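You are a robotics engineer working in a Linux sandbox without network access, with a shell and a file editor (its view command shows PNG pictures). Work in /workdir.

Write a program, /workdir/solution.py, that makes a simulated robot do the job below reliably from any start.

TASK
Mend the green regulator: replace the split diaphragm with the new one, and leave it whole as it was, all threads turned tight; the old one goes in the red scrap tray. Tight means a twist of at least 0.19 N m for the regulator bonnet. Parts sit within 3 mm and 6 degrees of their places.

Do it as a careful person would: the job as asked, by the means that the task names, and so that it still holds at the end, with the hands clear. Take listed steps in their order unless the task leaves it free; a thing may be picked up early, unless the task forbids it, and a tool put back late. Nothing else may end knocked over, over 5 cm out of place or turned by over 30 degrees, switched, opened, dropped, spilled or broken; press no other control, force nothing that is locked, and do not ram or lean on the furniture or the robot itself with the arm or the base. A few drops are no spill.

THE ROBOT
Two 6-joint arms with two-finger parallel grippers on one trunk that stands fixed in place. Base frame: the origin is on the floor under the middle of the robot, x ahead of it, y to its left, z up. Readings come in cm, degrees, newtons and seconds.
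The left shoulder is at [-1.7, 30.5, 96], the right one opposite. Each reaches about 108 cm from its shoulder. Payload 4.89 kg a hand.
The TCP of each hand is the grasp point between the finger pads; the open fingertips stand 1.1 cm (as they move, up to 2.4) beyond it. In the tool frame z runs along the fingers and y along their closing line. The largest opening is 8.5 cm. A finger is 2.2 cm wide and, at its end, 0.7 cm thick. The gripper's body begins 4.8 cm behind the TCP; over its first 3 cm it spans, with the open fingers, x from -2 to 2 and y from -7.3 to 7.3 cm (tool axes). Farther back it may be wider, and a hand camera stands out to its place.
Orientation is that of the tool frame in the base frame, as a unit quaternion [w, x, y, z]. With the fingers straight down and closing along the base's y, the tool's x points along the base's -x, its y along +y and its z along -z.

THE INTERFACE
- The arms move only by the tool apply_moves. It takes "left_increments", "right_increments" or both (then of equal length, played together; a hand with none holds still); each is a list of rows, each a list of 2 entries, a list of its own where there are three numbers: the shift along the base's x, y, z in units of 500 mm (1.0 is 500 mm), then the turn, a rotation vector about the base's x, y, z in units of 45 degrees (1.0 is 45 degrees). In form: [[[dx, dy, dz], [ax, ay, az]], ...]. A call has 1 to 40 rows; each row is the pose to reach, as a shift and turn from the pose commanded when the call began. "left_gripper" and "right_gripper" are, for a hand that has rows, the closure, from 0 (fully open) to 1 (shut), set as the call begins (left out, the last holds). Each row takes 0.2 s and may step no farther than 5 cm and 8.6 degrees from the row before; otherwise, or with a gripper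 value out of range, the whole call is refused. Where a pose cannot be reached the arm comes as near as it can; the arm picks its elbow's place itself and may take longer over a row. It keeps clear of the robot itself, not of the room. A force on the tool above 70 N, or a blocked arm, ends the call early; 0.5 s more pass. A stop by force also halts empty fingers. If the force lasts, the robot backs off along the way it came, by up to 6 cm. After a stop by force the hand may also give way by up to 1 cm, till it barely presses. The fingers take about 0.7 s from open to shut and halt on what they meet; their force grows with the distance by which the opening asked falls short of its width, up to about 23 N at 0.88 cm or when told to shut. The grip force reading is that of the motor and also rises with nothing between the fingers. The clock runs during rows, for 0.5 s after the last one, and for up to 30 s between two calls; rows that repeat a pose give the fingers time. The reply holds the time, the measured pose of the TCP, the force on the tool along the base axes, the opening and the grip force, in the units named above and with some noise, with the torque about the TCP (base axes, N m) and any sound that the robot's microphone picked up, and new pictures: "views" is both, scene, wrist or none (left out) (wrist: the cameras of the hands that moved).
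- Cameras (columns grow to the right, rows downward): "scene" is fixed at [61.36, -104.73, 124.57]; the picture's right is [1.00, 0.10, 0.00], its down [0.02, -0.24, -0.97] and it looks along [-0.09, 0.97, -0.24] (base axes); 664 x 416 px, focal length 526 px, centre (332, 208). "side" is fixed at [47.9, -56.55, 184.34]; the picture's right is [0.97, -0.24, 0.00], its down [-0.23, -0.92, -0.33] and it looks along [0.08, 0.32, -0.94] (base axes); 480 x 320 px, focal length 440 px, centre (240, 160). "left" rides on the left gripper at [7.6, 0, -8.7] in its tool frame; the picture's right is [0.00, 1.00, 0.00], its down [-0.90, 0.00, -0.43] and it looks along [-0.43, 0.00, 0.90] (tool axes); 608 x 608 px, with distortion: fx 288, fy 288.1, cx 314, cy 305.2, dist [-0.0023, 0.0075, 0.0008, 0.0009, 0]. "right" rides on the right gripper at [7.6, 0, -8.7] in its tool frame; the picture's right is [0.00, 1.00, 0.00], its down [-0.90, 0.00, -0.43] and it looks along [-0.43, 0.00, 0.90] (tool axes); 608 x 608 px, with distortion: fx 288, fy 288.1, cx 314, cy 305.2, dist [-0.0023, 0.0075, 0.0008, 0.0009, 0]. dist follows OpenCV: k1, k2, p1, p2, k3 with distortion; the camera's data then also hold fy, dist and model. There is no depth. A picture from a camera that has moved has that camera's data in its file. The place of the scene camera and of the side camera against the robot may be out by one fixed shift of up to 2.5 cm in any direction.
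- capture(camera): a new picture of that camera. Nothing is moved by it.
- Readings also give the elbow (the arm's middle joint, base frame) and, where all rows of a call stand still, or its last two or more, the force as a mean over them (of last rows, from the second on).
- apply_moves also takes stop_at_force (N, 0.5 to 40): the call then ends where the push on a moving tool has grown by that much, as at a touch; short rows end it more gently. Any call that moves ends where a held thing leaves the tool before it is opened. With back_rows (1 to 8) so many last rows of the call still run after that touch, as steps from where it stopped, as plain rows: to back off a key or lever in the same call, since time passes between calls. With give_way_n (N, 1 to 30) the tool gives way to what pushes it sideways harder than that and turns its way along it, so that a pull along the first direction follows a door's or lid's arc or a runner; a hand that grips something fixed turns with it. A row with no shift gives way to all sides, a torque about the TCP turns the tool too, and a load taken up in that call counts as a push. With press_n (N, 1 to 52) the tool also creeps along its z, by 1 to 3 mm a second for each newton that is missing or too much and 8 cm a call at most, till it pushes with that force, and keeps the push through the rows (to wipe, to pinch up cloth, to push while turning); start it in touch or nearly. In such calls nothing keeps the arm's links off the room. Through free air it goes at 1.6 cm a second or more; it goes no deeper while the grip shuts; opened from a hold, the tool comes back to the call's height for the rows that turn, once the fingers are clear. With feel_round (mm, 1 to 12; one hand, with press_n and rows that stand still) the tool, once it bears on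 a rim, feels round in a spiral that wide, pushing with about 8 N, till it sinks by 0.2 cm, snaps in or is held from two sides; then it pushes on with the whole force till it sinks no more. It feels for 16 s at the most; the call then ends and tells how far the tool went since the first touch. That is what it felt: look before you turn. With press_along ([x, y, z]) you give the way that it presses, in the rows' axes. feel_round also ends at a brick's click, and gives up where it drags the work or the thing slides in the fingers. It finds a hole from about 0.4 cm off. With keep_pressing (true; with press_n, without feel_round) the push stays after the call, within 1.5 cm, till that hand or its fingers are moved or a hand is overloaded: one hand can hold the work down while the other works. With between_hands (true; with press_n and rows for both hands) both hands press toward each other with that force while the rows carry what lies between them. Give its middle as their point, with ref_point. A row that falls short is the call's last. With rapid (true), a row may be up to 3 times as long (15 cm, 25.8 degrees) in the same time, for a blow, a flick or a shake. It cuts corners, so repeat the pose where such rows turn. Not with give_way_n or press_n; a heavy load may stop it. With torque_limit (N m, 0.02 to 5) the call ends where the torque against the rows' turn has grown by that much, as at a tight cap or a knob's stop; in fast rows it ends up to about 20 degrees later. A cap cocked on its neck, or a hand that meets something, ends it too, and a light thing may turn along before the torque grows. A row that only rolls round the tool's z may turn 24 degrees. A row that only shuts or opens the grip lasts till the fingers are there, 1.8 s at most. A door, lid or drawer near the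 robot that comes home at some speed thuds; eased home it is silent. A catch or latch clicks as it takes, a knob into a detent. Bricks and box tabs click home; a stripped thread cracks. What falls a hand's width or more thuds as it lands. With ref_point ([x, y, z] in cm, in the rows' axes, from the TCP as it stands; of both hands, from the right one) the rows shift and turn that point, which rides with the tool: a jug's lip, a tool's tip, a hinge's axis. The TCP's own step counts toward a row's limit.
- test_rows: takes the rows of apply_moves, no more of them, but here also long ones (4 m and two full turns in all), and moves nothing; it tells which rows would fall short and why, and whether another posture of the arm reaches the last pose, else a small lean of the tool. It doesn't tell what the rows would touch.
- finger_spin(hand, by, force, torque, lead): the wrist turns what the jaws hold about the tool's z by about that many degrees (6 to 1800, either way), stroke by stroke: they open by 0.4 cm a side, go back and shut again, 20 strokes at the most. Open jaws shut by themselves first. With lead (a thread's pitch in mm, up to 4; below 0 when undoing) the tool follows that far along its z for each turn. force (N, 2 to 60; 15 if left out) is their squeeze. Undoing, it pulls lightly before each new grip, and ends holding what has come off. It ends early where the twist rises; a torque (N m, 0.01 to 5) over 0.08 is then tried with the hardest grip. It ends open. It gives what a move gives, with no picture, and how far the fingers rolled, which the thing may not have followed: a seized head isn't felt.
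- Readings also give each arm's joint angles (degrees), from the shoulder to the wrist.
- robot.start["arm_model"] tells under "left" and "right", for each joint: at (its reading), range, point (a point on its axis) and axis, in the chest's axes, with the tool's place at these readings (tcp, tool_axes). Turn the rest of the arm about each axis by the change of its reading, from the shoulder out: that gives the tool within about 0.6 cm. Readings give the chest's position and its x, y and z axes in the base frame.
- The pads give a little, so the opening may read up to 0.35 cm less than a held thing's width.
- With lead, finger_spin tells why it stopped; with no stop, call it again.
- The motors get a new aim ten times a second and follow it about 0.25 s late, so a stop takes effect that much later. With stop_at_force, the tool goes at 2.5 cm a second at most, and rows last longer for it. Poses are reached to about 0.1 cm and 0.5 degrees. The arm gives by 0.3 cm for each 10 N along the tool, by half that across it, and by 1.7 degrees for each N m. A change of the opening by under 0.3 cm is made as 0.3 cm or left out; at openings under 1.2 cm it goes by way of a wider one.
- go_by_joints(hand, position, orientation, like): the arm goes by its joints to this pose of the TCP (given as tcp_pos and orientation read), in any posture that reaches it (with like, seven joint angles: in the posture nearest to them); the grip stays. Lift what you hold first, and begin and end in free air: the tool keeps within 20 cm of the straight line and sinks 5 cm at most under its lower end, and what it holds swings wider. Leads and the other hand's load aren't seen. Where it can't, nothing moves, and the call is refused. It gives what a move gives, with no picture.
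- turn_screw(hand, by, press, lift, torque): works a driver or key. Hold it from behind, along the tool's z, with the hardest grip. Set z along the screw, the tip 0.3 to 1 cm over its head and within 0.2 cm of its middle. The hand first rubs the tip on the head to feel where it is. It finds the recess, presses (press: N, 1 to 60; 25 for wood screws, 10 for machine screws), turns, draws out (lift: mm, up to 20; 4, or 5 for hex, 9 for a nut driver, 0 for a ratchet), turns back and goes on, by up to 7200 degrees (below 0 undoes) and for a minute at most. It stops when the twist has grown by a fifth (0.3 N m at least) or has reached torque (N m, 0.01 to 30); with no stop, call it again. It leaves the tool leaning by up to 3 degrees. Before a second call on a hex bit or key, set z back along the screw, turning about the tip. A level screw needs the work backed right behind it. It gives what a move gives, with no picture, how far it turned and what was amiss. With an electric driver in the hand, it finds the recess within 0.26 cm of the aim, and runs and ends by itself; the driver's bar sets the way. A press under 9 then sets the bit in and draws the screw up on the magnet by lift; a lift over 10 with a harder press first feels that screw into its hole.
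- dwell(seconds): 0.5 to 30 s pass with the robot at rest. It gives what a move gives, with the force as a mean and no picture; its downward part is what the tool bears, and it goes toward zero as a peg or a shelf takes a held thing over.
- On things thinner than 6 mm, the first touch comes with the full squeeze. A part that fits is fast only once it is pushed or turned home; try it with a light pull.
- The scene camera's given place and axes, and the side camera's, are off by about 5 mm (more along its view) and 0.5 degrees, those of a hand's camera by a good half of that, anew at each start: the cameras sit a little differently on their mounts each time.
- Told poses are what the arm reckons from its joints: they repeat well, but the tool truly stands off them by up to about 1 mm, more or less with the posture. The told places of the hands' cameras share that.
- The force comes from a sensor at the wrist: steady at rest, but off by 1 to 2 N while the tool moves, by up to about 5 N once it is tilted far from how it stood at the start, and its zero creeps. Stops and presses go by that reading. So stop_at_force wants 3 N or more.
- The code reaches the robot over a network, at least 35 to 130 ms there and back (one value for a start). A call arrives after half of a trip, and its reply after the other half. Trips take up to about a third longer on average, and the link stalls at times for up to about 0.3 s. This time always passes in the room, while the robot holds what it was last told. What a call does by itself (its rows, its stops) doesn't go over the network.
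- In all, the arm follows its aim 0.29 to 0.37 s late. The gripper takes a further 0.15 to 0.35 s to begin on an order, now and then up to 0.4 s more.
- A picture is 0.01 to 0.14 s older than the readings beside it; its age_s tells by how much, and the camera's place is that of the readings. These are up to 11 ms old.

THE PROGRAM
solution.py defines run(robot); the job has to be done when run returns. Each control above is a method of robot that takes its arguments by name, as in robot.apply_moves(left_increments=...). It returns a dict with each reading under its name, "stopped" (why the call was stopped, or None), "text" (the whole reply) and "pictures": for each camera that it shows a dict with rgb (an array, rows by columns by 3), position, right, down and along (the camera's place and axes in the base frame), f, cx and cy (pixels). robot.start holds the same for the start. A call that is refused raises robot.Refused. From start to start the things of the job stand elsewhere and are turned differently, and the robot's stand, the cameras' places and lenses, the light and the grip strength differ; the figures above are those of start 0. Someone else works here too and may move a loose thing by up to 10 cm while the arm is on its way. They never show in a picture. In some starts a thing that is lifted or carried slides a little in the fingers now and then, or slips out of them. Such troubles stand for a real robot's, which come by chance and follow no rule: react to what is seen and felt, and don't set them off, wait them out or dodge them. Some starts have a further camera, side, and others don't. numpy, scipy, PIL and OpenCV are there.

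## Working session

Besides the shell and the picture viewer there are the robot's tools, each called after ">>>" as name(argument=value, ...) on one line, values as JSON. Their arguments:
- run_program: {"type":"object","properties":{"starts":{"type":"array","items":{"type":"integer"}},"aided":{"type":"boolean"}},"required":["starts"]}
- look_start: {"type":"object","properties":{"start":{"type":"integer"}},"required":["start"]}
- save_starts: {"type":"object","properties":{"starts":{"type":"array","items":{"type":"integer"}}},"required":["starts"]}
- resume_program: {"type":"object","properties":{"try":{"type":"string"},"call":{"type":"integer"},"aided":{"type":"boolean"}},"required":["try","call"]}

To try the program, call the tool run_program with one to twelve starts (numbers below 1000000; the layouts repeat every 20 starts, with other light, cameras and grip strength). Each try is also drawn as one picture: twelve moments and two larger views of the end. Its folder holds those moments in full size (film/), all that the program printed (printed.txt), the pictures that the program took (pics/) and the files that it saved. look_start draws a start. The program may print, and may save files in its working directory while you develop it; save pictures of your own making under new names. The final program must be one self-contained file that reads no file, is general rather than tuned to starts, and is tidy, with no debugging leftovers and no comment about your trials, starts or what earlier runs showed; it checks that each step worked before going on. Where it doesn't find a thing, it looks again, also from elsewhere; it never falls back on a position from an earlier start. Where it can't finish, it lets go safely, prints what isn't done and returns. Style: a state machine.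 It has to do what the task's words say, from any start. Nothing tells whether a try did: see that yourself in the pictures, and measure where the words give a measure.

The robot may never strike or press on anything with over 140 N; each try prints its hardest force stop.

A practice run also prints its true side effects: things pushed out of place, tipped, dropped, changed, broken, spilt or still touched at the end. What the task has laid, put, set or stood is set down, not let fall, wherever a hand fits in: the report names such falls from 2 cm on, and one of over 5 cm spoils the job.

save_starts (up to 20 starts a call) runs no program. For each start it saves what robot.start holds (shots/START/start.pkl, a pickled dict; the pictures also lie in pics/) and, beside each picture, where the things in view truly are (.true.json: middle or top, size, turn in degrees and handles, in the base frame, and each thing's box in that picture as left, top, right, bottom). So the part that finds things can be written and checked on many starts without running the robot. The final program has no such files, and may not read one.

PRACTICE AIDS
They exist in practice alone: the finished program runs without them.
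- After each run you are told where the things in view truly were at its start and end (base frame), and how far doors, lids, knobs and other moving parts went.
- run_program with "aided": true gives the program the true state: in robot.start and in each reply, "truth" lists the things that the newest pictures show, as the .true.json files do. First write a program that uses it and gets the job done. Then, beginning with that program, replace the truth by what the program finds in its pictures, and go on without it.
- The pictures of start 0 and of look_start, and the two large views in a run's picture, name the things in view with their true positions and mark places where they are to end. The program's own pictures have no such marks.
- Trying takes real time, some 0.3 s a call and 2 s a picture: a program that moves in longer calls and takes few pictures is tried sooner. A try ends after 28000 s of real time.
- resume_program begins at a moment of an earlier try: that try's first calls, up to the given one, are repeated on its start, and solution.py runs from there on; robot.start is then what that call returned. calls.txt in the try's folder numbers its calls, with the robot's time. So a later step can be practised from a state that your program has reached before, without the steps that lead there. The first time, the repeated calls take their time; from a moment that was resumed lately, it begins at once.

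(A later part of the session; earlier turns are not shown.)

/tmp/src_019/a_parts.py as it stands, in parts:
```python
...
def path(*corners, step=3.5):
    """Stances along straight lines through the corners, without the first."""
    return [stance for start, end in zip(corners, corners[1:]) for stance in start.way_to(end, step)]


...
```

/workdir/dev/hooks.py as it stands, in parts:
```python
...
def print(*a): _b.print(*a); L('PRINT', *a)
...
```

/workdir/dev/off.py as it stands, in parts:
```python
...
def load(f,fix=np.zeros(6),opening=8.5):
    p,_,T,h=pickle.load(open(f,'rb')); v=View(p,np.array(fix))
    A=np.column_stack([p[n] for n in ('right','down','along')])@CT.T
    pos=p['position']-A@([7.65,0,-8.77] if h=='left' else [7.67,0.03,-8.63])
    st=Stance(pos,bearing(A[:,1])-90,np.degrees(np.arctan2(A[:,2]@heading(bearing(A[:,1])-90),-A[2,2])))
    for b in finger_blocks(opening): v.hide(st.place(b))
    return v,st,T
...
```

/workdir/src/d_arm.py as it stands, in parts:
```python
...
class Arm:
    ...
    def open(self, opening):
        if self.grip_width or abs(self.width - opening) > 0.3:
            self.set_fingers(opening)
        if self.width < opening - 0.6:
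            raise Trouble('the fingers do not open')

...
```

```bash
cd /workdir; cat src/e_plans.py
```

```text
# ------------------------------------------------------------------ planning

def cheapest(options, extra_cost):
    """Of (cost, option) pairs, the option that costs least once its extra cost is added, or None."""
    best, least = None, np.inf
    for cost, option in sorted(options, key=lambda pair: pair[0]):
        if cost >= least:
            break
        cost += extra_cost(option)
        if cost < least:
            best, least = option, cost
    return best


def crowding(gap, wanted):
    """The cost of having less room than is wanted."""
    return np.where(gap > 0.1, np.maximum(wanted / np.maximum(gap, 0.1) - 1, 0), np.inf)


@dataclass(frozen=True, eq=False)
class Plan:
    """A stance at which to take or leave a part."""
    stance: Stance
    width: float        # of the part between the fingers
    play: float         # how much wider the fingers open
    askew: bool = False     # the part will twist as they shut

    @property
    def opening(self):
        return min(self.width + self.play, FULL_OPENING)


class Planner:
    """Chooses grasps, places and ways that keep the hand and its load clear of the scene."""

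    TURNS = range(-180, 181, 15)            # of the hand, from looking towards the back
    LEAST_TILT, MOST_TILT = -60, 40
    TILTS = range(LEAST_TILT, MOST_TILT + 1, 10)
    PLAYS = ((0.0, 1.6), (0.6, 0.9))        # (cost, play)
    # (cost, share of the full depth that the fingers go down, how far they stand off the part's middle)
    BITES = ((0.0, 1, 0), (1.6, 0.6, 0), (3.2, 0.2, 0), (2.8, 1, 0.55), (2.8, 1, -0.55))
    MARGIN, LOADED_MARGIN = 2.5, 1.4
    CRUISING_HEIGHT = 5.5                   # clears any of the loose parts

    def __init__(self, arm, scene):
        self.arm, self.scene = arm, scene

    def clearance(self, stances, shape, skip=()):
        """For each stance, how far the wrist and these points of the tool's frame stay from everything."""
        joints = np.array([self.arm.wrist_joints(stance) for stance in stances])
        points = np.array([stance.place(shape) for stance in stances])
        joint_gaps, gaps = (self.scene.gap(group.reshape(-1, 3), skip).reshape(len(stances), -1).min(axis=1)
                            for group in (joints, points))
        return np.minimum(gaps, joint_gaps - self.arm.WRIST_RADIUS)

    def access_cost(self, plan, part):
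        """How tight it is for the open hand to come to a part, or to leave it."""
        stances = [plan.stance.backed(distance) for distance in (0, 1, 2, 3.5, 6, 9)]
        shape = hand_points(plan.opening)
        if not all(map(self.arm.reaches, stances[:4])) or self.scene.headroom(plan.stance.place(shape)).min() < 0.15:
            return np.inf
        return crowding(self.clearance(stances, shape, skip=[part]).min(), 1.3)

    def hidden(self, part, pose, stance):
        """The share of a part's upper half that the scene hides from the hand's camera."""
        points = pose.place(part.skin * (1, 1, 0.5) + part.height / 2 * UP)
        return 1 - self.scene.in_sight(points, stance.place(CAMERA), part).mean()

    def approaches(self, part, pose):
        """(cost, yaw, tilt, zone) for the hand to take a part.

        Best is along its axis, next so that the wrist can right it, and last askew, just to bring it out.
        """
        zones = part.zones if pose.tilt > 100 else part.zones[:1]
        yaws = [self.scene.back + turn for turn in self.TURNS]
        if 5 < pose.tilt < 175:
            yaws += [bearing(pose.axis) + 180 * half_turns for half_turns in range(-2, 3)]
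        for yaw in yaws:
            ahead, aside, up = pose.axis @ level_axes(yaw)
            lean, skew = np.degrees(np.arctan2(ahead, up)), np.degrees(np.arcsin(abs(aside)))
            span = 2 * np.abs((pose.place(part.skin) - pose.at(part.core)) @ heading(yaw + 90)).max()
            for tilt in {*self.TILTS, np.clip(-lean, self.LEAST_TILT, self.MOST_TILT)}:
                awkwardness, righted = (tilt / 50) ** 2 + abs(yaw - self.scene.back) / 300, tilt + lean
                if skew < 16:
                    left_over = abs(righted - np.clip(righted, self.LEAST_TILT + 5, self.MOST_TILT - 5))
                    cost = awkwardness + (skew + left_over) / 6 + 2 * (abs(righted) > 4) + (righted / 150) ** 2
                    yield from ((cost + rank, yaw, tilt, zone) for rank, zone in enumerate(zones))
                elif span < FULL_OPENING - 1:
                    yield awkwardness + 30, yaw, tilt, Zone(span, part.core, 0.9)

    def grasp(self, part, failed_yaws):
        """A plan to take a part, if there is one."""
        pose, options = self.scene.poses[part], []
        for cost, yaw, tilt, zone in self.approaches(part, pose):
            cost += sum(abs(wrapped(yaw - other)) < 40 for other in failed_yaws)
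            centred = Stance(pose.at(zone.height), yaw, tilt).backed(fingertip(zone.width))
            for (narrowness, play), (shallowness, bite, aside) in product(self.PLAYS, self.BITES):
                stance = centred.shifted(centred.axes @ (aside, 0, bite * zone.depth))
                options.append((cost + narrowness + shallowness, Plan(stance, zone.width, play, zone not in part.zones)))
        solid = pose.place(part.solid)

        def extra_cost(plan):
            if not slides_between_fingers((solid - plan.stance.position) @ plan.stance.axes, plan.width):
                return np.inf
            return self.access_cost(plan, part) + 2 * self.hidden(part, pose, plan.stance)

        return cheapest(options, extra_cost)

    def release(self, part, hold, places):
        """A plan to stand a held part, as upright as may be, on one of the (cost, point) places."""
        upright, options = np.degrees(np.arctan2(-hold.axis[0], -hold.axis[2])), []
        nearest = np.clip(upright, self.LEAST_TILT, self.MOST_TILT)
        for turn, lean in product(self.TURNS[::2], (0, -10, 10, -20, 20)):
            stance = Stance(np.zeros(3), self.scene.back + turn, nearest + lean)
            pose = stance.carry(hold)
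            underside = pose.foot * LEVEL + part.bottom(pose) * UP
            cost = abs(turn) / 300 + abs(stance.tilt - upright) / 4
            options += [(cost + place_cost + narrowness, Plan(stance.shifted(point - underside), self.arm.grip_width, play))
                        for (place_cost, point), (narrowness, play) in product(places, self.PLAYS)]

        def extra_cost(plan):
            cost, pose = self.access_cost(plan, part), plan.stance.carry(hold)
            return cost + self.righting_cost(plan, part, pose) if np.isfinite(cost) and pose.tilt > part.topple else cost

        return cheapest(options, extra_cost)

    def righting_cost(self, plan, part, pose):
        """How tight it will be to take a part up again, from the side of its top, once it has fallen over."""
        stances = [Stance(pose.at(part.core), bearing(pose.axis) + 180 * half_turns,
                          self.MOST_TILT if half_turns % 2 else self.LEAST_TILT + 10).backed(fingertip(0) + 1)
                   for half_turns in range(-2, 3)]
        return min(8, *(self.access_cost(replace(plan, stance=stance), part) for stance in stances))

    def parking_places(self, part, elbow_room):
        """Free places on the bench, each with its cost: best near the regulator and far from the edges."""
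        scene = self.scene
        points, to_edge = scene.grid[::5, ::5].reshape(-1, 3), scene.to_edge[::5, ::5].ravel()
        room = np.min([scene.gap(points + height * UP, skip=[part]) for height in (0.2, 3, 7)], axis=0) - part.radius
        wanted = 20 if part is BONNET else 12
        costs = (2 * crowding(room, elbow_room) + crowding(to_edge - part.radius - 1.5, 7)
                 + 0.03 * np.abs(length(points - scene.origin) - wanted))
        costs[(scene.tray_depth(points) > 0) | (length((points - self.arm.base) * LEVEL) > 77)] = np.inf
        return [(costs[i], points[i]) for i in np.argsort(costs)[:30] if np.isfinite(costs[i])]

    def tray_places(self, part):
        """Places on the tray's floor, each with its cost: best in the middle."""
        middle, axes = self.scene.tray
        points = middle + lattice(np.arange(-3, 4.0), np.arange(-3, 4.0), [self.scene.TRAY_FLOOR]).reshape(-1, 3) @ axes.T
        costs = crowding(self.scene.tray_depth(points) - self.scene.TRAY_WALL - part.radius - 0.4, 2)
        return [(cost + 0.02 * length(point - middle), point) for cost, point in zip(costs, points) if np.isfinite(cost)]

    def lookout(self, part, pose, yaw):
        """A stance near this yaw, with room round it, from which the camera sees a part."""
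        above, shape = part.middle(pose) * LEVEL + (part.top(pose) + 6) * UP, hand_points(FULL_OPENING)
        options = [(rise / 4 + abs(turn) / 40, self.arm.within_reach(Stance(above + rise * UP, yaw + turn)))
                   for rise, turn in product(range(0, 26, 2), (0, -20, 20, -50, 50, -90, 90))]

        def extra_cost(stance):
            cost = crowding(self.clearance([stance], shape)[0], self.MARGIN) + 4 * self.hidden(part, pose, stance)
            return cost if self.arm.reaches(stance) else np.inf

        stance = cheapest(options, extra_cost)
        if stance is None:
            raise Trouble('there is no room for the hand')
        return stance

    def skim(self, track, shape, skip, margin):
        """The stances of a track, each raised till it and its neighbours have this margin."""
        heights = np.array([stance.position[2] for stance in track])
        heights += np.maximum(self.CRUISING_HEIGHT - np.array([self.scene.headroom(stance.place(shape)).min()
                                                               for stance in track]), 0)
        tight = np.arange(len(track))
        while len(tight):
            stances = [self.arm.within_reach(track[i].at_height(heights[i])) for i in tight]
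            lack = margin - self.clearance(stances, shape, skip)
            heights[tight] += np.where(lack > 0, np.maximum(lack, 0.5), 0)
            tight = tight[(lack > 0) & (heights[tight] < self.scene.origin[2] + 35)]
        return [self.arm.within_reach(stance.at_height(height))
                for stance, height in zip(track, maximum_filter1d(heights, 3))]

    def route(self, goal, shape, load=None):
        """The corners of a clear way to the goal, and its least clearance.

        A load is carried low, so that it would not fall far.
        """
        start, skip, margin = self.arm.stance, [load], self.LOADED_MARGIN if load else self.MARGIN
        ends = [stance.at_height((min if load else max)(start.position[2], goal.position[2])) for stance in (start, goal)]
        midway = Stance((ends[0].position + ends[1].position) / 2, (start.yaw + goal.yaw) / 2, (start.tilt + goal.tilt) / 2)
        options = []
        for detour in (0, 10):
            track = ends[:1] + path(ends[0], midway.shifted(-detour * heading(self.scene.back)), ends[1], step=2)
            corners = self.skim(track, shape, skip, margin) + [goal]
            gaps = self.clearance(path(start, *corners, step=2), shape, skip)
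            cost = (np.maximum(margin - gaps, 0) ** 2).sum() + (max(corner.position[2] for corner in corners) + detour) / 10
            options.append((cost, corners, gaps.min()))
        return min(options, key=lambda option: option[0])[1:]
```

```bash
cd /workdir; cat src/f_job.py
```

```text
# ------------------------------------------------------------------ the job

class State(Enum):
    """Each state is carried out by the method of Job that has its name."""
    LOCATE = auto()
    GAUGE = auto()
    SURVEY = auto()
    CHOOSE = auto()
    FIND = auto()
    UNSCREW = auto()
    GRIP = auto()
    LIFT = auto()
    PARK = auto()
    SCRAP = auto()
    SEAT = auto()
    TIGHTEN = auto()
    INSPECT = auto()
    GIVE_UP = auto()
    RETIRE = auto()
    DONE = auto()


class Job:
    PATIENCE = 20           # how often a state may come round for one part
    HOVER = 1.5             # how far a held part is raised beyond what it has to clear
    WORKSPACE = lattice(np.arange(25, 110, 1.5), np.arange(-75, 76, 1.5), np.arange(60, 116, 2.0)).reshape(-1, 3)
    BLIND_GUESSES = [np.array([x, y, 0.0]) for x, y in ((60, -20), (60, 25), (55, -55), (55, 60), (80, 0))]
    SEAT_OFFSETS = [0.065 * np.sqrt(k) * heading(137.5 * k) for k in (0, *range(11))]      # a spiral round the seat

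    def __init__(self, robot):
        self.robot = robot
        self.arms = [Arm(robot, hand) for hand in ('left', 'right')]
        self.arm = self.scene = self.planner = None
        self.mount_error = np.zeros(6)
        self.overviews = []         # the views in which the regulator was first found
        self.rough_bonnet = None    # its pose in them
        self.part = None            # the part that is being worked on
        self.errand = None          # the state that follows its lift
        self.hold = None            # its pose in the tool's frame while it is gripped
        self.lost = set()           # parts that are not where they were last seen
        self.failed_yaws = defaultdict(list)        # for each part, of the grasps that came to nothing
        self.misses = 0             # times that the held part has not gone into its seat
        self.tight = False
        self.visits = Counter()

    def run(self):
        state = State.LOCATE
        while state is not State.DONE:
            self.visits[state, self.part] += 1
            try:
                if self.visits[state, self.part] > self.PATIENCE * (1 + (state in (State.CHOOSE, State.SEAT))):
                    raise Trouble(f'no headway at the step "{state.name.lower()}"')
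                state = getattr(self, state.name.lower())()
            except Dropped:
                print(f'The {self.part.name} slipped out of the fingers.')
                self.hold, self.arm.grip_width = None, 0.0
                self.lost.add(self.part)
                state = State.CHOOSE
            except (Trouble, self.robot.Refused) as trouble:
                print(f'Cannot go on: {trouble}.')
                state = {State.GIVE_UP: State.RETIRE, State.RETIRE: State.DONE}.get(state, State.GIVE_UP)

    # ---- finding things

    def locate(self):
        """Find the bonnet roughly, by looking down on where the pictures so far suggest it."""
        hands = {arm.hand: arm for arm in self.arms}
        views = [hands[name].view(picture) if name in hands else View(picture)
                 for name, picture in self.robot.start['pictures'].items()]
        tried = []
        for _ in range(8):
            hints = blobs(views, self.WORKSPACE, BONNET, 3)
            guess = next((point for point in hints + self.BLIND_GUESSES
                          if all(length((point - other) * LEVEL) > 8 for other in tried)), None)
            if guess is None:
                break
            tried.append(guess)
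            self.choose_arm(guess)
            middle = self.arm.within_reach(Stance(guess, 0).at_height(OVERVIEW_HEIGHT))
            sideways = 8 * heading(self.arm.facing(middle.position) + 90)
            self.overviews = []
            for shift in (sideways, -sideways):
                self.arm.move(self.arm.within_reach(middle.shifted(shift)))
                self.overviews.append(self.look())
            views += self.overviews
            sighting = sight_bonnet(self.overviews, blobs(views, self.WORKSPACE, BONNET, 3))
            if sighting.sure and self.nearest_arm(sighting.pose.foot) is self.arm:
                self.rough_bonnet = sighting.pose
                return State.GAUGE
            if sighting.sure:
                tried.pop()
        raise Trouble('the regulator is not to be seen')

    def gauge(self):
        """Look at the bonnet from all round and touch its top: this fixes its place and the camera's."""
        arm, top = self.arm, self.rough_bonnet.at(BONNET.height)
        facing, close = arm.facing(top), []
        arm.move(arm.within_reach(Stance(top, facing - 135).at_height(OVERVIEW_HEIGHT)))
        for turn, height in ((-135, 7), (-45, 4), (135, 4), (45, 4)):
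            if not arm.move(Stance(top + height * UP, facing + turn)):
                raise Trouble('the regulator is out of reach')
            close.append(self.look())
        views = self.overviews + close
        foot = fit(close, BONNET, self.rough_bonnet, SHIFTING, reaches=(24, 16, 10, 7)).pose.foot
        _, foot = calibrate(views, foot)
        above = Stance(foot + (BONNET.height + fingertip(0) + 1.8) * UP, facing + 45)
        arm.move(above)
        arm.set_fingers(0)
        touched = not arm.creep(above.shifted(-3.6 * UP), step=0.15, force=3)
        foot = foot * LEVEL + (arm.measured.position[2] - fingertip(0) - BONNET.height) * UP
        arm.move(above.shifted(3 * UP))
        arm.open(FULL_OPENING)
        self.mount_error, foot = calibrate(views, foot)
        if not touched or not fit(close, BONNET, Pose(foot), SLIDING).sure:
            self.mount_error = np.zeros(6)
            arm.move(arm.within_reach(arm.stance.at_height(OVERVIEW_HEIGHT)))
            return State.LOCATE
        origin = foot - BONNET.seat * UP
        self.scene = Scene(origin, nozzle_bearing(close, origin))
        self.planner = Planner(arm, self.scene)
        return State.SURVEY

    def survey(self):
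        """Map the bench, the leaflet, the tray and the new diaphragm from high up."""
        arm, scene, views = self.arm, self.scene, []
        for along in (0, 15, -18, -32, 30):
            stance = arm.within_reach(Stance(scene.place((along, -2, 30)), scene.back))
            arm.follow(path(arm.stance, arm.within_reach(arm.stance.at_height(stance.position[2])), stance))
            views.append(self.look())
            views[-1].hide(scene.origin + REGULATOR_HULL)
            if len(views) >= 3 and scene.map_bench(views) and scene.find_tray(views):
                break
        else:
            raise Trouble('the scrap tray is not to be seen')
        scene.map_leaflet(views)
        guesses = [scene.standing_pose(NEW, point) for point in scene.hunches(views, NEW)]
        sighting = best_fit(views, NEW, guesses, SLIDING, scene)
        if sighting.sure:
            scene.poses[NEW] = sighting.pose
        else:
            self.lost.add(NEW)
        return State.CHOOSE

    def find(self):
        """Look over the bench for a part, first where it last was, and work out how it lies."""
        part, scene = self.part, self.scene
        last = [scene.poses.pop(part).foot] * 2 if part in scene.poses else []
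        spots = last + [scene.place((along, -3, 0)) for along in (0, -16, 16, -30, 30)]
        for turn, spot in product((0, 70, -70), spots):
            height = scene.origin[2] + 22
            self.travel(self.arm.within_reach(Stance(spot, scene.back + turn).at_height(height)), FULL_OPENING)
            views = [self.look()]
            sighting = scene.make_out(views, part, scene.hunches(views, part))
            if sighting.likely:
                sighting = self.examine(part, sighting.pose)
                if sighting.sure:
                    scene.poses[part] = scene.handier_end(part, sighting.pose)
                    self.lost.discard(part)
                    return State.CHOOSE
        raise Trouble(f'the {part.name} is not to be seen')

    def examine(self, part, rough):
        """Look at a part closely from three sides."""
        scene, views = self.scene, []
        for turn in (-60, 0, 60):
            self.travel(self.planner.lookout(part, rough, scene.back + turn), FULL_OPENING)
            views.append(self.look())
        nearby = part.middle(rough) + lattice(*[np.arange(-3, 3.1, 0.3)] * 3).reshape(-1, 3)
        points = blobs(views, nearby[scene.headroom(nearby) > 0], part, 1)
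        return scene.make_out(views, part, points + [rough.at(part.core)])

    # ---- deciding

    def choose(self):
        """Pick the next step from where the parts now are."""
        scene = self.scene
        if self.lost:
            self.part = max(self.lost, key=lambda part: (part.layer, part.name))
            return State.FIND
        built = list(takewhile(scene.seated, MENDED))
        in_the_way = [part for part in scene.poses if scene.on_regulator(part) and part not in built]
        if in_the_way:
            self.part = max(in_the_way, key=lambda part: (not scene.seated(part), part.layer))
            self.errand = State.SCRAP if self.part is OLD else State.PARK
            return State.UNSCREW if self.part is BONNET and scene.seated(BONNET) else State.GRIP
        if not scene.in_tray(OLD):
            self.part, self.errand = OLD, State.SCRAP
            return State.GRIP
        if len(built) < len(MENDED):
            self.part, self.errand = MENDED[len(built)], State.SEAT
            return State.GRIP
        self.part = BONNET
        return State.INSPECT if self.tight else State.TIGHTEN

    # ---- taking a part

    def grip(self):
        """Come down on the part, looking at it on the way, and close the fingers."""
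        arm, part, scene = self.arm, self.part, self.scene
        plan = self.planner.grasp(part, self.failed_yaws[part])
        if plan is None:
            raise Trouble(f'the hand cannot get at the {part.name}')
        planned, stance = scene.poses[part], plan.stance
        self.travel(arm.within_reach(stance.backed(10)), plan.opening)
        for next_distance in (3.5, 0, None):
            view = self.look()
            sighting = fit([view], part, scene.poses[part], SLIDING, scene)
            seen = sighting.likely if planned.tilt > 30 else sighting.sure      # a fallen part shows a less even outline
            if seen and length(sighting.pose.foot - planned.foot) < 0.6:
                scene.poses[part] = sighting.pose
                stance = plan.stance.shifted(sighting.pose.foot - planned.foot)
            elif not sighting.hidden:
                return self.lose(plan)
            if next_distance:
                self.check_others(view)
                if self.lost:
                    return State.CHOOSE
                arm.move(stance.backed(next_distance), 2.0)
            elif next_distance == 0 and not arm.creep(stance):
                return self.lose(plan)
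        if length((stance.position - arm.measured.position) * LEVEL) > 0.15:
            arm.settle(stance)
        return State.LIFT if self.take_hold(plan) else State.CHOOSE

    def lift(self):
        """Raise the part straight up off the regulator, or draw it out the way that the hand came."""
        arm, part = self.arm, self.part
        unseated = arm.stance.shifted((part.entry - part.seat + self.HOVER) * UP)
        if not arm.creep(unseated if self.scene.on_regulator(part) else arm.stance.backed(3.5), force=8):
            print(f'The {part.name} is caught.')
            self.let_go()
            self.lost.add(part)
            return State.CHOOSE
        self.misses = 0
        return self.errand

    # ---- putting it down

    def park(self):
        """Stand the part on a free place of the bench."""
        stood_upright = self.scene.poses[self.part].tilt < 6
        places = self.planner.parking_places(self.part, 4 if stood_upright else 12)
        return self.put(self.planner.release(self.part, self.hold, places))

    def scrap(self):
        """Lay the part in the tray, once the tray is seen to be there."""
        arm, scene = self.arm, self.scene
        for turn, height in ((0, 8.5), (0, 17), (60, 17), (-60, 17)):
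            self.travel(arm.within_reach(Stance(scene.tray[0] + height * UP, scene.back + turn)))
            view = self.look()
            view.hide(arm.measured.carry(self.hold).place(self.part.skin))
            if scene.find_tray([view]):
                return self.put(self.planner.release(self.part, self.hold, self.planner.tray_places(self.part)))
        raise Trouble('the scrap tray is not to be seen')

    def seat(self):
        """Lower the part into its place on the regulator; it has to go down to its depth."""
        arm, part, scene = self.arm, self.part, self.scene
        clear = (part.entry - part.seat) * UP
        if self.held_straight():
            self.travel(self.seating_stance().shifted(clear + self.HOVER * UP))
            self.check_hold()
        if self.misses >= len(self.SEAT_OFFSETS) or not self.held_straight():
            return State.PARK
        stance = self.seating_stance().shifted(self.SEAT_OFFSETS[self.misses])
        if arm.creep(stance.shifted(clear + 0.5 * UP)):
            arm.settle(stance.shifted(clear + 0.5 * UP))
            if abs(self.lower(stance, 0.25)) < 0.3:
                if part is BONNET:
                    self.tight = False
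                    return State.TIGHTEN
                return self.leave(1.4, scene.seat(part))
        self.misses += 1
        arm.move(arm.stance.at_height(stance.position[2] + clear[2] + self.HOVER), 0.5)
        return State.SEAT

    def held_straight(self):
        return self.hold.tilt > 174

    def seating_stance(self):
        """The stance that has the held part in its socket."""
        stance = Stance(np.zeros(3), self.scene.back)
        return stance.shifted(self.scene.socket(self.part) - stance.carry(self.hold).foot)

    def put(self, plan):
        if plan is None:
            raise Trouble(f'there is no room to put the {self.part.name} down')
        self.travel(plan.stance.shifted(2.5 * UP))
        if self.lower(plan.stance, 0.4) > 1.5:
            self.arm.move(plan.stance.shifted(6 * UP), 1.0)
            self.check_others(self.look())
            return State.SCRAP if self.errand is State.SCRAP else State.PARK
        pose = plan.stance.carry(self.hold)
        return self.leave(plan.play, Pose(pose.foot * LEVEL + self.part.bottom(pose) * UP))

    def lower(self, stance, step):
        """Let the held part down till it bears; give how far above the stance that was."""
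        arm = self.arm
        if arm.creep(stance.shifted(0.5 * UP), step, force=3) and arm.creep(stance.shifted(-2.2 * UP), 0.12, force=3):
            return np.inf
        return arm.measured.position[2] - stance.position[2]

    def leave(self, play, expected):
        """Let go of the part and see that it stands as expected."""
        part, scene = self.part, self.scene
        self.let_go(play)
        self.travel(self.planner.lookout(part, expected, self.arm.stance.yaw))
        view = self.look()
        sighting = fit([view], part, expected, SLIDING, scene)
        scene.poses[part] = sighting.pose if sighting.sure else expected
        if not sighting.sure or length(sighting.pose.foot - expected.foot) > 0.2 + 0.3 * (not scene.on_regulator(part)):
            self.lost.add(part)
        self.check_others(view)
        return State.CHOOSE

    # ---- the bonnet's thread

    def unscrew(self):
        """One stroke of undoing the bonnet, and a light pull to feel whether it is free."""
        arm = self.arm
        self.tight = False
        if not self.grip_bonnet(-arm.ROLL):
            return State.CHOOSE
        arm.screw(40, rate=3)
        arm.screw(2 * arm.ROLL - 40)
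        turned, height = arm.stance, arm.measured.position[2]
        arm.follow([turned.shifted(0.3 * UP)] * 3)
        if arm.measured.position[2] > height + 0.2:
            return State.LIFT
        arm.move(turned)
        self.open_on_bonnet()
        return State.UNSCREW

    def tighten(self):
        """One stroke of doing up the bonnet: briskly while it runs free, in small steps once it is snug."""
        arm = self.arm
        if self.hold is None and not self.grip_bonnet(arm.ROLL):
            return State.CHOOSE
        zero, end, firm_steps = arm.twist, arm.facing(self.scene.origin) - arm.ROLL, 0
        while not self.tight and arm.stance.yaw > end + 1:
            arm.screw(-2.5)
            twist = arm.twist - zero
            firm_steps += twist >= FIRM_TWIST
            self.tight = twist >= FULL_TWIST or firm_steps >= 8
            if twist < SNUG_TWIST:
                arm.screw(end - arm.stance.yaw, press_n=4, torque_limit=SNUG_TWIST)
        self.open_on_bonnet()
        if not self.tight:
            return State.TIGHTEN
        arm.move(arm.stance.backed(6), 1.5)
        return State.CHOOSE

    def grip_bonnet(self, roll):
        """Take the bonnet by its knob with the hand rolled this far; tell whether that worked."""
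        arm, scene = self.arm, self.scene
        height = scene.poses[BONNET].foot[2] + KNOB.height - KNOB.depth + fingertip(KNOB.width)
        stance = Stance(scene.origin, arm.facing(scene.origin) + roll).at_height(height)
        plan = Plan(stance, KNOB.width, 1.8)
        if length(arm.stance.position - stance.position) > 1:
            self.travel(stance.backed(4), plan.opening)
            if not arm.creep(stance):
                self.lose(plan)
                return False
        arm.settle(stance)
        return self.take_hold(plan)

    def open_on_bonnet(self):
        height = self.arm.measured.carry(self.hold).foot[2]
        lowest = self.scene.seat(BONNET).foot[2]
        self.scene.poses[BONNET] = Pose(self.scene.origin * LEVEL + np.clip(height, lowest, lowest + THREAD_LENGTH) * UP)
        self.hold = None
        self.arm.open(KNOB.width + 1.8)

    # ---- the end

    def inspect(self):
        """See that the bonnet sits as low and as level as it did, and that the old diaphragm is in the tray."""
        scene, views = self.scene, []
        for turn in (-50, 50):
            self.travel(Stance(scene.seat(BONNET).at(BONNET.height + 5), scene.back + turn), FULL_OPENING)
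            views.append(self.look())
        sighting = fit(views, BONNET, scene.seat(BONNET), TUMBLING)
        if not sighting.sure or sighting.pose.tilt > 4 or length(sighting.pose.foot - scene.seat(BONNET).foot) > 0.2:
            print('The bonnet has not gone right down.')
            self.errand = State.PARK
            return State.UNSCREW
        self.travel(self.planner.lookout(OLD, scene.poses[OLD], scene.back))
        if not fit([self.look()], OLD, scene.poses[OLD], SLIDING, scene).likely:
            self.lost.add(OLD)
            return State.CHOOSE
        print('Done: the regulator is whole on its new diaphragm, its bonnet tight, the old diaphragm in the tray.')
        return State.RETIRE

    def give_up(self):
        """Put down what is held, and say what is left undone."""
        scene = self.scene
        undone = [] if scene and scene.in_tray(OLD) else ['laying the old diaphragm in the tray']
        built = list(takewhile(scene.seated, MENDED)) if scene else []
        undone += [f'fitting the {part.name}' for part in MENDED[len(built):]]
        undone += [] if self.tight else ['tightening the bonnet']
        print('Not done: ' + ', '.join(undone or ['the last check']) + '.')
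        if self.hold and self.errand and self.arm.measured.carry(self.hold).foot[2] > scene.seat(BONNET).foot[2] + 1:
            self.park()
        elif self.hold:
            self.arm.creep(self.arm.stance.shifted(-12 * UP), 0.3, force=3)
        return State.RETIRE

    def retire(self):
        """Open the hand and take it clear of the bench."""
        if self.hold:
            self.let_go()
        if self.arm:
            self.arm.withdraw()
        return State.DONE

    # ---- steps that the states share

    def nearest_arm(self, point):
        return min(self.arms, key=lambda arm: length((point - arm.base) * LEVEL))

    def choose_arm(self, point):
        if self.arm is not self.nearest_arm(point):
            self.arm = self.nearest_arm(point)
            self.arms[self.arm is self.arms[0]].withdraw()

    def look(self):
        hand = self.arm.hand
        view = self.arm.view(self.robot.capture(camera=hand)['pictures'][hand], self.mount_error)
        if self.scene:
            view.balance(self.scene.bench_points)
        return view

    def travel(self, goal, opening=None):
        """Go to a stance by a clear way, feeling along where that way is narrow."""
        arm = self.arm
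        shape = hand_points(max(arm.width, opening or 0))
        if self.hold:
            shape = np.concatenate([shape, self.hold.place(self.part.skin)])
        (up, *corners), gap = self.planner.route(goal, shape, self.part if self.hold else None)
        options, step = {'stop_at_force': 6} if gap < 0.5 else {}, 2.5 if self.hold else 3.5
        arrived = arm.move(up, step, **options)
        if opening:
            arm.open(opening)
        if not (arrived and arm.follow(path(up, *corners, step=step), **options)):
            raise Trouble('the way of the hand is blocked')

    def check_others(self, view):
        """Note the loose parts that this view should show and doesn't."""
        scene = self.scene
        for part, pose in scene.poses.items():
            if part is not self.part and not scene.on_regulator(part) and length(pose.foot - view.position) < 35:
                sighting = fit([view], part, pose, SLIDING, scene)
                if sighting.in_sight > 0.8 and sighting.score < 0.35:
                    self.lost.add(part)

    def take_hold(self, plan):
        """Shut the fingers on the part, which centres it between them; tell whether they have it."""
        arm, part, pose = self.arm, self.part, self.scene.poses[self.part]
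        if not arm.shut_on(0.6 if plan.askew else plan.width - 0.3, plan.width + 0.3):
            arm.open(plan.opening)
            self.lose(plan)
            return False
        if plan.askew:      # how it lies in the fingers isn't known, so it is only set down in the open as it is
            self.errand, pose = State.PARK, Pose(part.middle(pose) * LEVEL + part.bottom(pose) * UP)
        hold = arm.measured.hold_of(pose)
        self.hold = Pose(hold.foot * (1, 0, 1), hold.axis * (1, 0, 1))
        return True

    def check_hold(self):
        """Look whether the part has slid in the fingers, and allow for it."""
        stance = self.arm.measured
        pose = slid_pose(self.look(), self.part, stance, self.hold)
        if pose:
            print(f'The {self.part.name} has slid in the fingers.')
            self.hold = stance.hold_of(pose)

    def let_go(self, play=1.2):
        arm = self.arm
        self.scene.poses[self.part], self.hold = arm.measured.carry(self.hold), None
        arm.open(min(arm.grip_width + play, FULL_OPENING))
        arm.move(arm.stance.backed(4), 1.0)

    def lose(self, plan):
        """Back away from a part that is not as it was taken to be."""
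        arm = self.arm
        depth = (arm.stance.position - plan.stance.position) @ plan.stance.axes[:, 2]
        arm.move(arm.stance.backed(max(depth + 4, 0)), 1.5)
        self.failed_yaws[self.part].append(plan.stance.yaw)
        self.lost.add(self.part)
        return State.CHOOSE


def run(robot):
    Job(robot).run()
```

```bash
cd /workdir; cat dev/build.sh dev/hooks.py dev/inject.py; ls runs | tail -30; cat /tmp/sub.py
```

```text
#!/bin/bash
cd /workdir; cat src/[a-f]_*.py > solution.py; [ "$1" = clean ] || cat dev/hooks.py >> solution.py
case "$1" in route|tilt) sed "s/'MODE'/'$1'/" dev/inject.py >> solution.py;; esac
python -m py_compile solution.py && wc -l solution.py; rm -rf __pycache__


# ================= development hooks
import time as _time, pickle as _pickle, traceback as _tb, builtins as _b
_log = open('log.txt', 'w'); _T = {}; _J = [None]; _n = [0, 0]; _looks = []
np.set_printoptions(precision=2, suppress=True, linewidth=200)
_BY = {'regulator bonnet': BONNET, 'spring button': BUTTON, 'range spring': SPRING, 'pressure plate': PLATE, 'split diaphragm': OLD, 'new diaphragm': NEW}
def L(*a): _b.print(*a, file=_log, flush=True)
def print(*a): _b.print(*a); L('PRINT', *a)
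def _note(r):
    for t in r.get('truth') or []:
        if 'top' in t or 'centre' not in t: continue
        o = _T.get(t['name']); _T[t['name']] = t
        if o is None or np.abs(np.subtract(o['centre'], t['centre'])).max() > 0.15 or abs(o['tilt'] - t['tilt']) > 1:
            L('      truth', t['name'], t['centre'], 'tilt', t['tilt'], t['foot_top_z'])
class _Robot:
    def __init__(s, r): s._r = r; s.start = r.start; s.Refused = r.Refused; _note(r.start)
    def capture(s, **k):
        r = s._r.capture(**k); _n[0] += 1; _n[1] += 1; _note(r); j = _J[0]; a = j.arm; m = a.measured; sc = j.scene
        L('   pic', _n[1], 'call', _n[0], m.position, round(m.yaw), round(m.tilt))
        _looks.append(dict(n=_n[1], picture={k2: v for k2, v in r['pictures'][a.hand].items() if k2 != 'rgb'}, hand=a.hand, stance=(m.position, m.yaw, m.tilt), width=a.width, mount=j.mount_error, part=j.part and j.part.name,
            hold=j.hold and (j.hold.foot, j.hold.axis), truth=dict(_T),
            scene=sc and dict(origin=sc.origin, back=sc.back, tray=sc.tray, leaflet=sc.leaflet, poses={p.name: (q.foot, q.axis) for p, q in sc.poses.items()})))
        return r
    def apply_moves(s, **k):
        r = s._r.apply_moves(**k); _n[0] += 1; h = 'left' if 'left_increments' in k else 'right'
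        L('     mv', _n[0], 't', r['t'], 'n', len(k[h + '_increments']), {a[:7]: round(v, 2) for a, v in k.items() if 'incr' not in a} or '', r[h + '_tcp_pos'], 'F', r[h + '_force'], 'Tz', r[h + '_ft_torque'][2], 'w', r[h + '_width'], 'j7', r[h + '_joint angles'][6],
          ('STOP ' + r['stopped'].split('):')[-1][:45]) if r['stopped'] else '', *[x[:150] for x in r['text'].split('\n') if 'thud' in x or 'sound' in x or 'short' in x or 'heard' in x])
        return r
def _state(name):
    f = getattr(Job, name)
    def g(self):
        t = _time.process_time(); L('==', name, self.part and self.part.name, 'call', _n[0])
        try: return f(self)
        finally:
            if _time.process_time() - t > 4: L('   cpu', round(_time.process_time() - t, 1))
            if name == 'gauge' and self.scene: L('   origin', self.scene.origin, 'back', self.scene.back, 'mount', self.mount_error)
            if name == 'survey': L('   tray', self.scene.tray and (self.scene.tray[0], round(bearing(self.scene.tray[1][:, 0]))), 'leaflet', self.scene.leaflet and (self.scene.leaflet[0], round(bearing(self.scene.leaflet[1][:, 0])), round(self.scene.leaflet[2])))
            if name == 'find' and self.part in self.scene.poses: p = self.scene.poses[self.part]; L('   found', p.foot, p.axis, round(p.tilt))
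    setattr(Job, name, g)
for _s in State:
    if _s is not State.DONE: _state(_s.name.lower())
_depth = [0]
def _seen(name):
    f = globals()[name]
    def g(*a, **k):
        _depth[0] += 1
        try: r = f(*a, **k)
        finally: _depth[0] -= 1
        if not _depth[0] and r.pose is not None:
            part = a[1] if isinstance(a[1], Part) else BONNET; t = next((t for n, t in _T.items() if _BY.get(n) is part), None)
            err = r.pose.foot - (*t['centre'][:2], t['foot_top_z'][0]) if t and t['tilt'] < 3 else ''
            if part is _J[0].part or _J[0].part is None or (r.score < 0.55 and r.in_sight > 0.8):
                L('    ', name, part.name, r.pose.foot, 'tilt', round(r.pose.tilt), 'score %.2f vis %.2f' % (r.score, r.in_sight), 'err', err)
        return r
    globals()[name] = g
for _s in ('fit', 'best_fit', 'sight_bonnet'): _seen(_s)
def _plan(name):
    f = getattr(Planner, name)
    def g(self, *a, **k):
        r = f(self, *a, **k)
        if name == 'route':
            if r[1] < 1.2 or _J[0].hold: L('     route gap %.2f' % r[1], len(r[0]), 'z', *[round(c.position[2] - 90) for c in r[0]])
        else: L('    ', name, r and (r.stance.position, round(r.stance.yaw), round(r.stance.tilt), round(r.opening, 1)))
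        return r
    setattr(Planner, name, g)
for _s in ('grasp', 'release', 'route'): _plan(_s)
def run(robot):
    job = _J[0] = Job(_Robot(robot))
    try: job.run()
    except Exception: L(_tb.format_exc()); raise
    finally:
        _pickle.dump(_looks, open('looks.pkl', 'wb'))
        _b.print('pics', _n[1], 'calls', _n[0], 'cpu', round(_time.process_time()), 'extra', {(s.name, p and p.name[:9]): c for (s, p), c in job.visits.items() if s.name in ('FIND', 'LOCATE') and c > (s.name == 'LOCATE') or s.name == 'SEAT' and c > 1})

# ================= practice only: let parts fall, to exercise the recovery
_MODE = 'MODE'; _done = set(); _rng = [None]
_travel = Job.travel
def _dropping_travel(self, goal, opening=None):
    arm = self.arm
    if _rng[0] is None: _rng[0] = np.random.default_rng(int(self.robot.start['pictures']['scene']['rgb'].sum()))
    rng = _rng[0]; key = (self.part and self.part.name, self.errand)
    if self.hold and key not in _done:
        _done.add(key)
        if _MODE == 'route':
            shape = np.concatenate([hand_points(arm.width), self.hold.place(self.part.skin)])
            corners, gap = self.planner.route(goal, shape, self.part)
            way = path(arm.stance, *corners, step=1.5)
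            arm.follow(way[:rng.integers(1, len(way) + 1)])
        elif _MODE == 'tilt' and (self.errand is not State.PARK):
            spot = self.planner.parking_places(BONNET, 8)[0][1]
            st = Stance(spot + rng.uniform(7, 12) * UP, self.scene.back + rng.uniform(-20, 20), rng.choice([-75, -60, -50, 50]))
            _travel(self, st.at_height(st.position[2] + 10)); _travel(self, st)
        else:
            return _travel(self, goal, opening)
        L('INJECT', self.part.name, arm.measured.carry(self.hold).foot - self.scene.origin, round(arm.stance.tilt))
        self.scene.poses[self.part] = self.scene.poses[self.part]
        w = arm.grip_width; arm.set_fingers(min(w + 1.5, 8.5))
        if _MODE == 'tilt': arm.move(arm.stance.shifted(10 * UP)); arm.move(replace(arm.stance, tilt=0))
        arm.set_fingers(0)
        raise Dropped
    return _travel(self, goal, opening)
Job.travel = _dropping_travel
017_start42
017_start44
017_start46
017_start47
018_start40
018_start41
018_start42
018_start44
018_start46
018_start47
019_start48
019_start49
019_start50
019_start51
019_start52
019_start53
019_start54
019_start55
019_start56
019_start57
019_start58
019_start59
020_start40
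020_start42
020_start46
020_start47
020_start60
020_start61
020_start62
020_start64
def sub(f,a,b):
    f='/workdir/src/'+f; s=open(f).read(); assert s.count(a)==1,(f,a,s.count(a)); open(f,'w').write(s.replace(a,b))
```

```bash
cd /workdir; for d in runs/019_* runs/020_*; do grep -h -A0 -E "^   (origin|tray)" $d/log.txt | cut -c1-170 | tr '\n' ' '; echo; done; tail -25 runs/020_start47/log.txt | cut -c1-200
```

```text
   origin [ 67.   -10.76  90.03] back 45.0 mount [-0.15 -0.02 -0.15  0.15 -0.33 -0.25] --    tray (array([ 90.48, -24.62,  90.03]), -27) leaflet (array([69.11, -1.6 , 90.03]), -43, 22) 
   origin [ 70.53 -28.37  89.92] back 45.0 mount [ 0.05 -0.   -0.88 -0.19 -0.25  0.5 ] --    tray (array([ 76.18, -41.94,  89.92]), -57) leaflet (array([ 73.71, -22.34,  89.92]), -46, 22) 
   origin [ 63.45 -14.31  90.  ] back 45.0 mount [-0.14 -0.18 -0.07 -0.05 -0.03  0.23] --    tray (array([ 79.01, -33.26,  90.  ]), -39) leaflet (array([ 72.65, -14.74,  90.  ]), -44, 23) 
   origin [ 67.01 -24.8   89.97] back 45.0 mount [ 0.48 -0.4   0.56 -0.29  0.31  0.2 ] --    tray (array([ 81.15, -47.43,  89.97]), -48) leaflet (array([ 75.91, -21.86,  89.97]), -43, 22) 
   origin [ 66.94 -17.76  90.01] back 45.0 mount [ 0.3  -0.19 -0.45 -0.04  0.09 -0.03] --    tray (array([ 82.21, -34.73,  90.01]), -42) leaflet (array([ 74.86, -14.09,  90.01]), -44, 23) 
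   origin [ 67.03 -17.75  90.01] back 45.0 mount [ 0.01 -0.19  0.   -0.02  0.06 -0.32] --    tray (array([ 72.97, -32.17,  90.01]), -48) leaflet (array([ 73.27, -11.52,  90.01]), -45, 22) 
   origin [ 67.07 -24.9   89.98] back 45.0 mount [ 0.23 -0.34 -0.19 -0.21 -0.1  -0.04] --    tray (array([ 73.86, -40.17,  89.98]), -54) leaflet (array([ 71.66, -18.32,  89.98]), -46, 22) 
   origin [ 66.99 -17.83  89.88] back 45.0 mount [-0.23 -0.29  0.13 -0.3  -0.14  0.19] --    tray (array([ 76.89, -28.86,  89.88]), -51) leaflet (array([ 73.41, -11.69,  89.88]), -45, 22) 
   origin [ 66.99 -17.89  90.01] back 45.0 mount [-0.07  0.25 -0.22  0.07  0.15  0.25] --    tray (array([ 83.96, -36.56,  90.01]), -18) leaflet (array([ 75.62, -14.06,  90.01]), -45, 22) 
   origin [ 63.4  -14.28  90.02] back 45.0 mount [ 0.19 -0.1   0.35 -0.2   0.13  0.11] --    tray (array([ 73.01, -30.68,  90.02]), -42) leaflet (array([ 75.3 , -16.84,  90.02]), -42, 22) 
   origin [81.16 24.58 89.98] back 45.0 mount [ 0.21 -0.04  0.76 -0.05 -0.16  0.07] --    tray (array([88.23,  9.03, 89.98]), -51) leaflet (array([81.98, 35.72, 89.98]), -45, 28) 
   origin [ 67.04 -17.79  90.06] back 45.0 mount [-0.06 -0.23  0.18 -0.67  0.3   0.03] --    tray (array([ 81.18, -39.85,  90.06]), -48) leaflet (array([ 72.2 , -14.02,  90.06]), -47, 22) 
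   origin [ 63.48 -21.33  89.98] back 45.0 mount [ 0.4  -0.23 -0.38 -0.62  0.19  0.26] --    tray (array([ 73.66, -37.73,  89.98]), -63) leaflet (array([ 67.88, -15.79,  89.98]), -46, 22) 
   origin [ 66.91 -17.73  89.93] back 45.0 mount [ 0.01  0.02 -0.3  -0.03  0.16  0.15] --    tray (array([ 82.18, -40.36,  89.93]), -51) leaflet (array([ 73.71, -14.04,  89.93]), -45, 22) 
   origin [ 63.53 -21.33  90.04] back 45.0 mount [-0.05 -0.04 -0.37 -0.42 -0.23 -0.09] --    tray (array([ 80.22, -36.89,  90.04]), -39) leaflet (array([63.58, -9.71, 90.04]), -44, 22) 
   origin [ 67.01 -24.89  89.99] back 45.0 mount [ 0.09  0.04  0.36 -0.13  0.45  0.1 ] --    tray (array([ 82.28, -45.26,  89.99]), -21) leaflet (array([ 78.29, -24.09,  89.99]), -45, 23) 
   origin [ 63.48 -21.4   89.95] back 45.0 mount [ 0.04 -0.15  0.57 -0.22  0.06 -0.23] --    tray (array([ 73.66, -37.8 ,  89.95]), -63) leaflet (array([ 67.75, -15.99,  89.95]), -45, 22) 
   origin [74.1  31.7  90.01] back 45.0 mount [-0.01 -0.39 -0.39  0.07 -0.03  0.18] --    tray (array([90.23, 13.31, 90.01]), -30) leaflet (array([73.2 , 42.37, 90.01]), -49, 22) 
   origin [ 67.04 -17.86  89.98] back 45.0 mount [ 0.03 -0.14 -0.32 -0.07 -0.02  0.38] --    tray (array([ 82.31, -40.49,  89.98]), -51) leaflet (array([ 73.79, -14.21,  89.98]), -45, 23) 
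   origin [ 67.04 -24.9   90.04] back 45.0 mount [-0.05  0.02  0.1  -0.28  0.21  0.13] --    tray (array([ 72.98, -39.9 ,  90.04]), -51) leaflet (array([ 71.37, -20.27,  90.04]), -47, 22) 
     best_fit pressure plate [55.02  4.62 91.49] tilt 142 score 0.99 vis 1.00 err 
     mv 310 t 601.7 n 1  [54.24, 1.93, 111.98] F [1.6, -0.1, 0.7] Tz -0.03 w 8.53 j7 -14.5 
     mv 311 t 605.2 n 14  [55.27, 4.99, 98.78] F [0.8, 0.1, 0.4] Tz 0.0 w 8.53 j7 47.3 
   pic 71 call 312 [55.27  4.99 98.78] -15 0
     mv 313 t 606.3 n 1  [55.26, 4.98, 98.79] F [1.1, -0.2, 0.5] Tz 0.0 w 8.53 j7 47.3 
     mv 314 t 609.2 n 11  [55.26, 4.98, 98.8] F [0.5, 0.9, 0.8] Tz -0.01 w 8.53 j7 -12.6 
   pic 72 call 315 [55.26  4.98 98.8 ] 45 0
     mv 316 t 610.3 n 1  [55.26, 4.98, 98.8] F [0.8, 0.3, 0.9] Tz -0.01 w 8.53 j7 -12.6 
     mv 317 t 613.3 n 11  [55.26, 4.99, 98.81] F [0.6, -0.9, 0.7] Tz -0.01 w 8.53 j7 -72.7 
   pic 73 call 318 [55.26  4.99 98.81] 105 0
     best_fit pressure plate [55.3   5.16 89.99] tilt 0 score 0.19 vis 1.00 err 
     best_fit pressure plate [55.16  4.79 91.37] tilt 180 score 0.92 vis 1.00 err 
   found [55.16  4.79 91.37] [ 0. -0. -1.] 180
== choose pressure plate call 318
== grip pressure plate call 318
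     grasp (array([55.41,  5.72, 92.41]), -105, 40, 5.9)
     mv 319 t 615.9 n 1  [55.24, 5.0, 100.07] F [0.6, 0.2, 0.4] Tz -0.03 w 8.53 j7 -72.7 
     mv 320 t 617.7 n 3 {'right_g': 0.3} [55.24, 5.01, 100.07] F [0.0, -0.2, -0.2] Tz -0.03 w 5.92 j7 -72.7 
     mv 321 t 623.2 n 24  [54.02, 7.45, 100.02] F [0.8, -0.6, -0.3] Tz -0.05 w 5.92 j7 98.4 
     mv 322 t 626.3 n 9  [52.78, 7.34, 100.19] F [0.5, -1.7, -1.6] Tz -0.04 w 5.92 j7 144.8 STOP  the arm was blocked; the commanded pose is n
PRINT Cannot go on: the way of the hand is blocked.
== give_up pressure plate call 322
PRINT Not done: fitting the pressure plate, fitting the range spring, fitting the spring button, fitting the bonnet, tightening the bonnet.
== retire pressure plate call 322
     mv 323 t 631.6 n 23  [25.97, -20.96, 128.01] F [0.8, 0.1, 1.0] Tz -0.02 w 5.92 j7 18.9 
```

```bash
cd /workdir; tail -25 runs/020_start64/log.txt | cut -c1-220; python -c "
import json
t=json.load(open('shots/0/pics/000_scene.true.json')) if __import__('os').path.exists('shots/0/pics/000_scene.true.json') else None
print(t)
" | cut -c1-2500; ls shots/0 shots/0/pics
```

```text
     mv 193 t 409.4 n 1  [72.69, -30.08, 101.28] F [0.2, 0.2, 0.2] Tz -0.04 w 8.47 j7 -125.9 
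     mv 194 t 411.1 n 3 {'right_g': 0.08} [72.69, -30.08, 101.29] F [0.2, 0.3, 0.0] Tz -0.03 w 7.88 j7 -125.9 
     mv 195 t 413.6 n 9  [74.26, -36.39, 100.83] F [-0.3, 0.0, -0.1] Tz -0.01 w 7.88 j7 -130.2 
   pic 42 call 196 [ 74.26 -36.39 100.83] 105 40
     fit split diaphragm [ 72.38 -29.68  92.53] tilt 151 score 0.70 vis 0.73 err 
     mv 197 t 415.4 n 4  [73.15, -32.49, 95.75] F [0.1, -0.6, 0.9] Tz 0.02 w 7.88 j7 -127.2 
   pic 43 call 198 [ 73.15 -32.49  95.75] 105 40
     fit split diaphragm [ 72.32 -29.92  92.53] tilt 151 score 0.51 vis 0.43 err 
     mv 199 t 417.7 n 7 {'stop_at': 4} [72.51, -30.54, 93.13] F [-0.9, -0.8, 0.2] Tz -0.07 w 7.88 j7 -125.6 
   pic 44 call 200 [ 72.51 -30.54  93.13] 105 40
     fit split diaphragm [ 72.5  -30.7   92.53] tilt 151 score 0.32 vis 0.38 err 
     mv 201 t 419.8 n 3 {'right_g': 1.0} [72.51, -30.54, 93.12] F [-0.6, -1.1, 0.2] Tz -0.05 w 6.19 j7 -125.6 
== lift split diaphragm call 201
     mv 202 t 422.1 n 8 {'stop_at': 8} [73.07, -32.69, 95.79] F [-0.3, -0.4, -0.3] Tz -0.03 w 6.19 j7 -127.4 
== scrap split diaphragm call 202
     route gap 0.10 14 z 12 12 12 11 9 9 9 9 10 10 10 10 10 9
     mv 203 t 424.6 n 3 {'stop_at': 6} [73.11, -32.68, 99.16] F [-0.3, -1.1, -0.5] Tz -0.04 w 6.16 j7 -127.4 STOP  the force on the tool changed by as much as 
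PRINT Cannot go on: the way of the hand is blocked.
== give_up split diaphragm call 203
PRINT Not done: laying the old diaphragm in the tray, fitting the new diaphragm, fitting the pressure plate, fitting the range spring, fitting the spring button, fitting the bonnet, tightening the bonnet.
     mv 204 t 428.0 n 24 {'stop_at': 3} [73.08, -32.65, 95.74] F [-0.3, -0.8, 1.4] Tz -0.03 w 6.16 j7 -127.4 STOP  the force on the tool changed by as much as 
== retire split diaphragm call 204
     mv 205 t 429.3 n 3 {'right_g': 0.13} [73.08, -32.65, 95.74] F [-0.4, -1.1, 0.3] Tz -0.05 w 7.38 j7 -127.4 
     mv 206 t 431.0 n 5  [73.76, -35.18, 98.85] F [-0.4, -1.0, 0.4] Tz -0.06 w 7.38 j7 -129.3 
     mv 207 t 436.5 n 24  [34.81, -39.11, 128.06] F [-0.7, 0.3, 0.6] Tz -0.03 w 7.38 j7 -21.8 
{'time_s': 0.0, 'things': [{'name': 'new diaphragm', 'centre': [48.9, -16.0, 91.2], 'size': [6.3, 6.1, 2.4], 'yaw': -149.0, 'tilt': 0, 'foot_top_z': [90.0, 92.4], 'box': [294, 269, 329, 288]}, {'name': 'regulator bonnet', 'centre': [63.5, -21.4, 101.5], 'size': [8.3, 8.3, 5.2], 'yaw': -45.0, 'tilt': 0, 'foot_top_z': [98.9, 104.1], 'box': [369, 215, 419, 256]}, {'name': 'red scrap tray', 'top': [74.0, -37.9, 90.4], 'size': [13.0, 11.0], 'yaw': -66.0}, {'name': 'regulator leaflet', 'centre': [74.8, -9.0, 103.3], 'size': [42.0, 19.3, 26.5], 'yaw': -45.0, 'tilt': 0, 'foot_top_z': [90.0, 116.5], 'box': [341, 126, 590, 328]}]}
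shots/0:
pics
start.pkl

shots/0/pics:
000_left.json
000_left.png
000_left.true.json
000_right.json
000_right.png
000_right.true.json
000_scene.json
000_scene.png
000_scene.true.json
000_side.json
000_side.png
000_side.true.json
```

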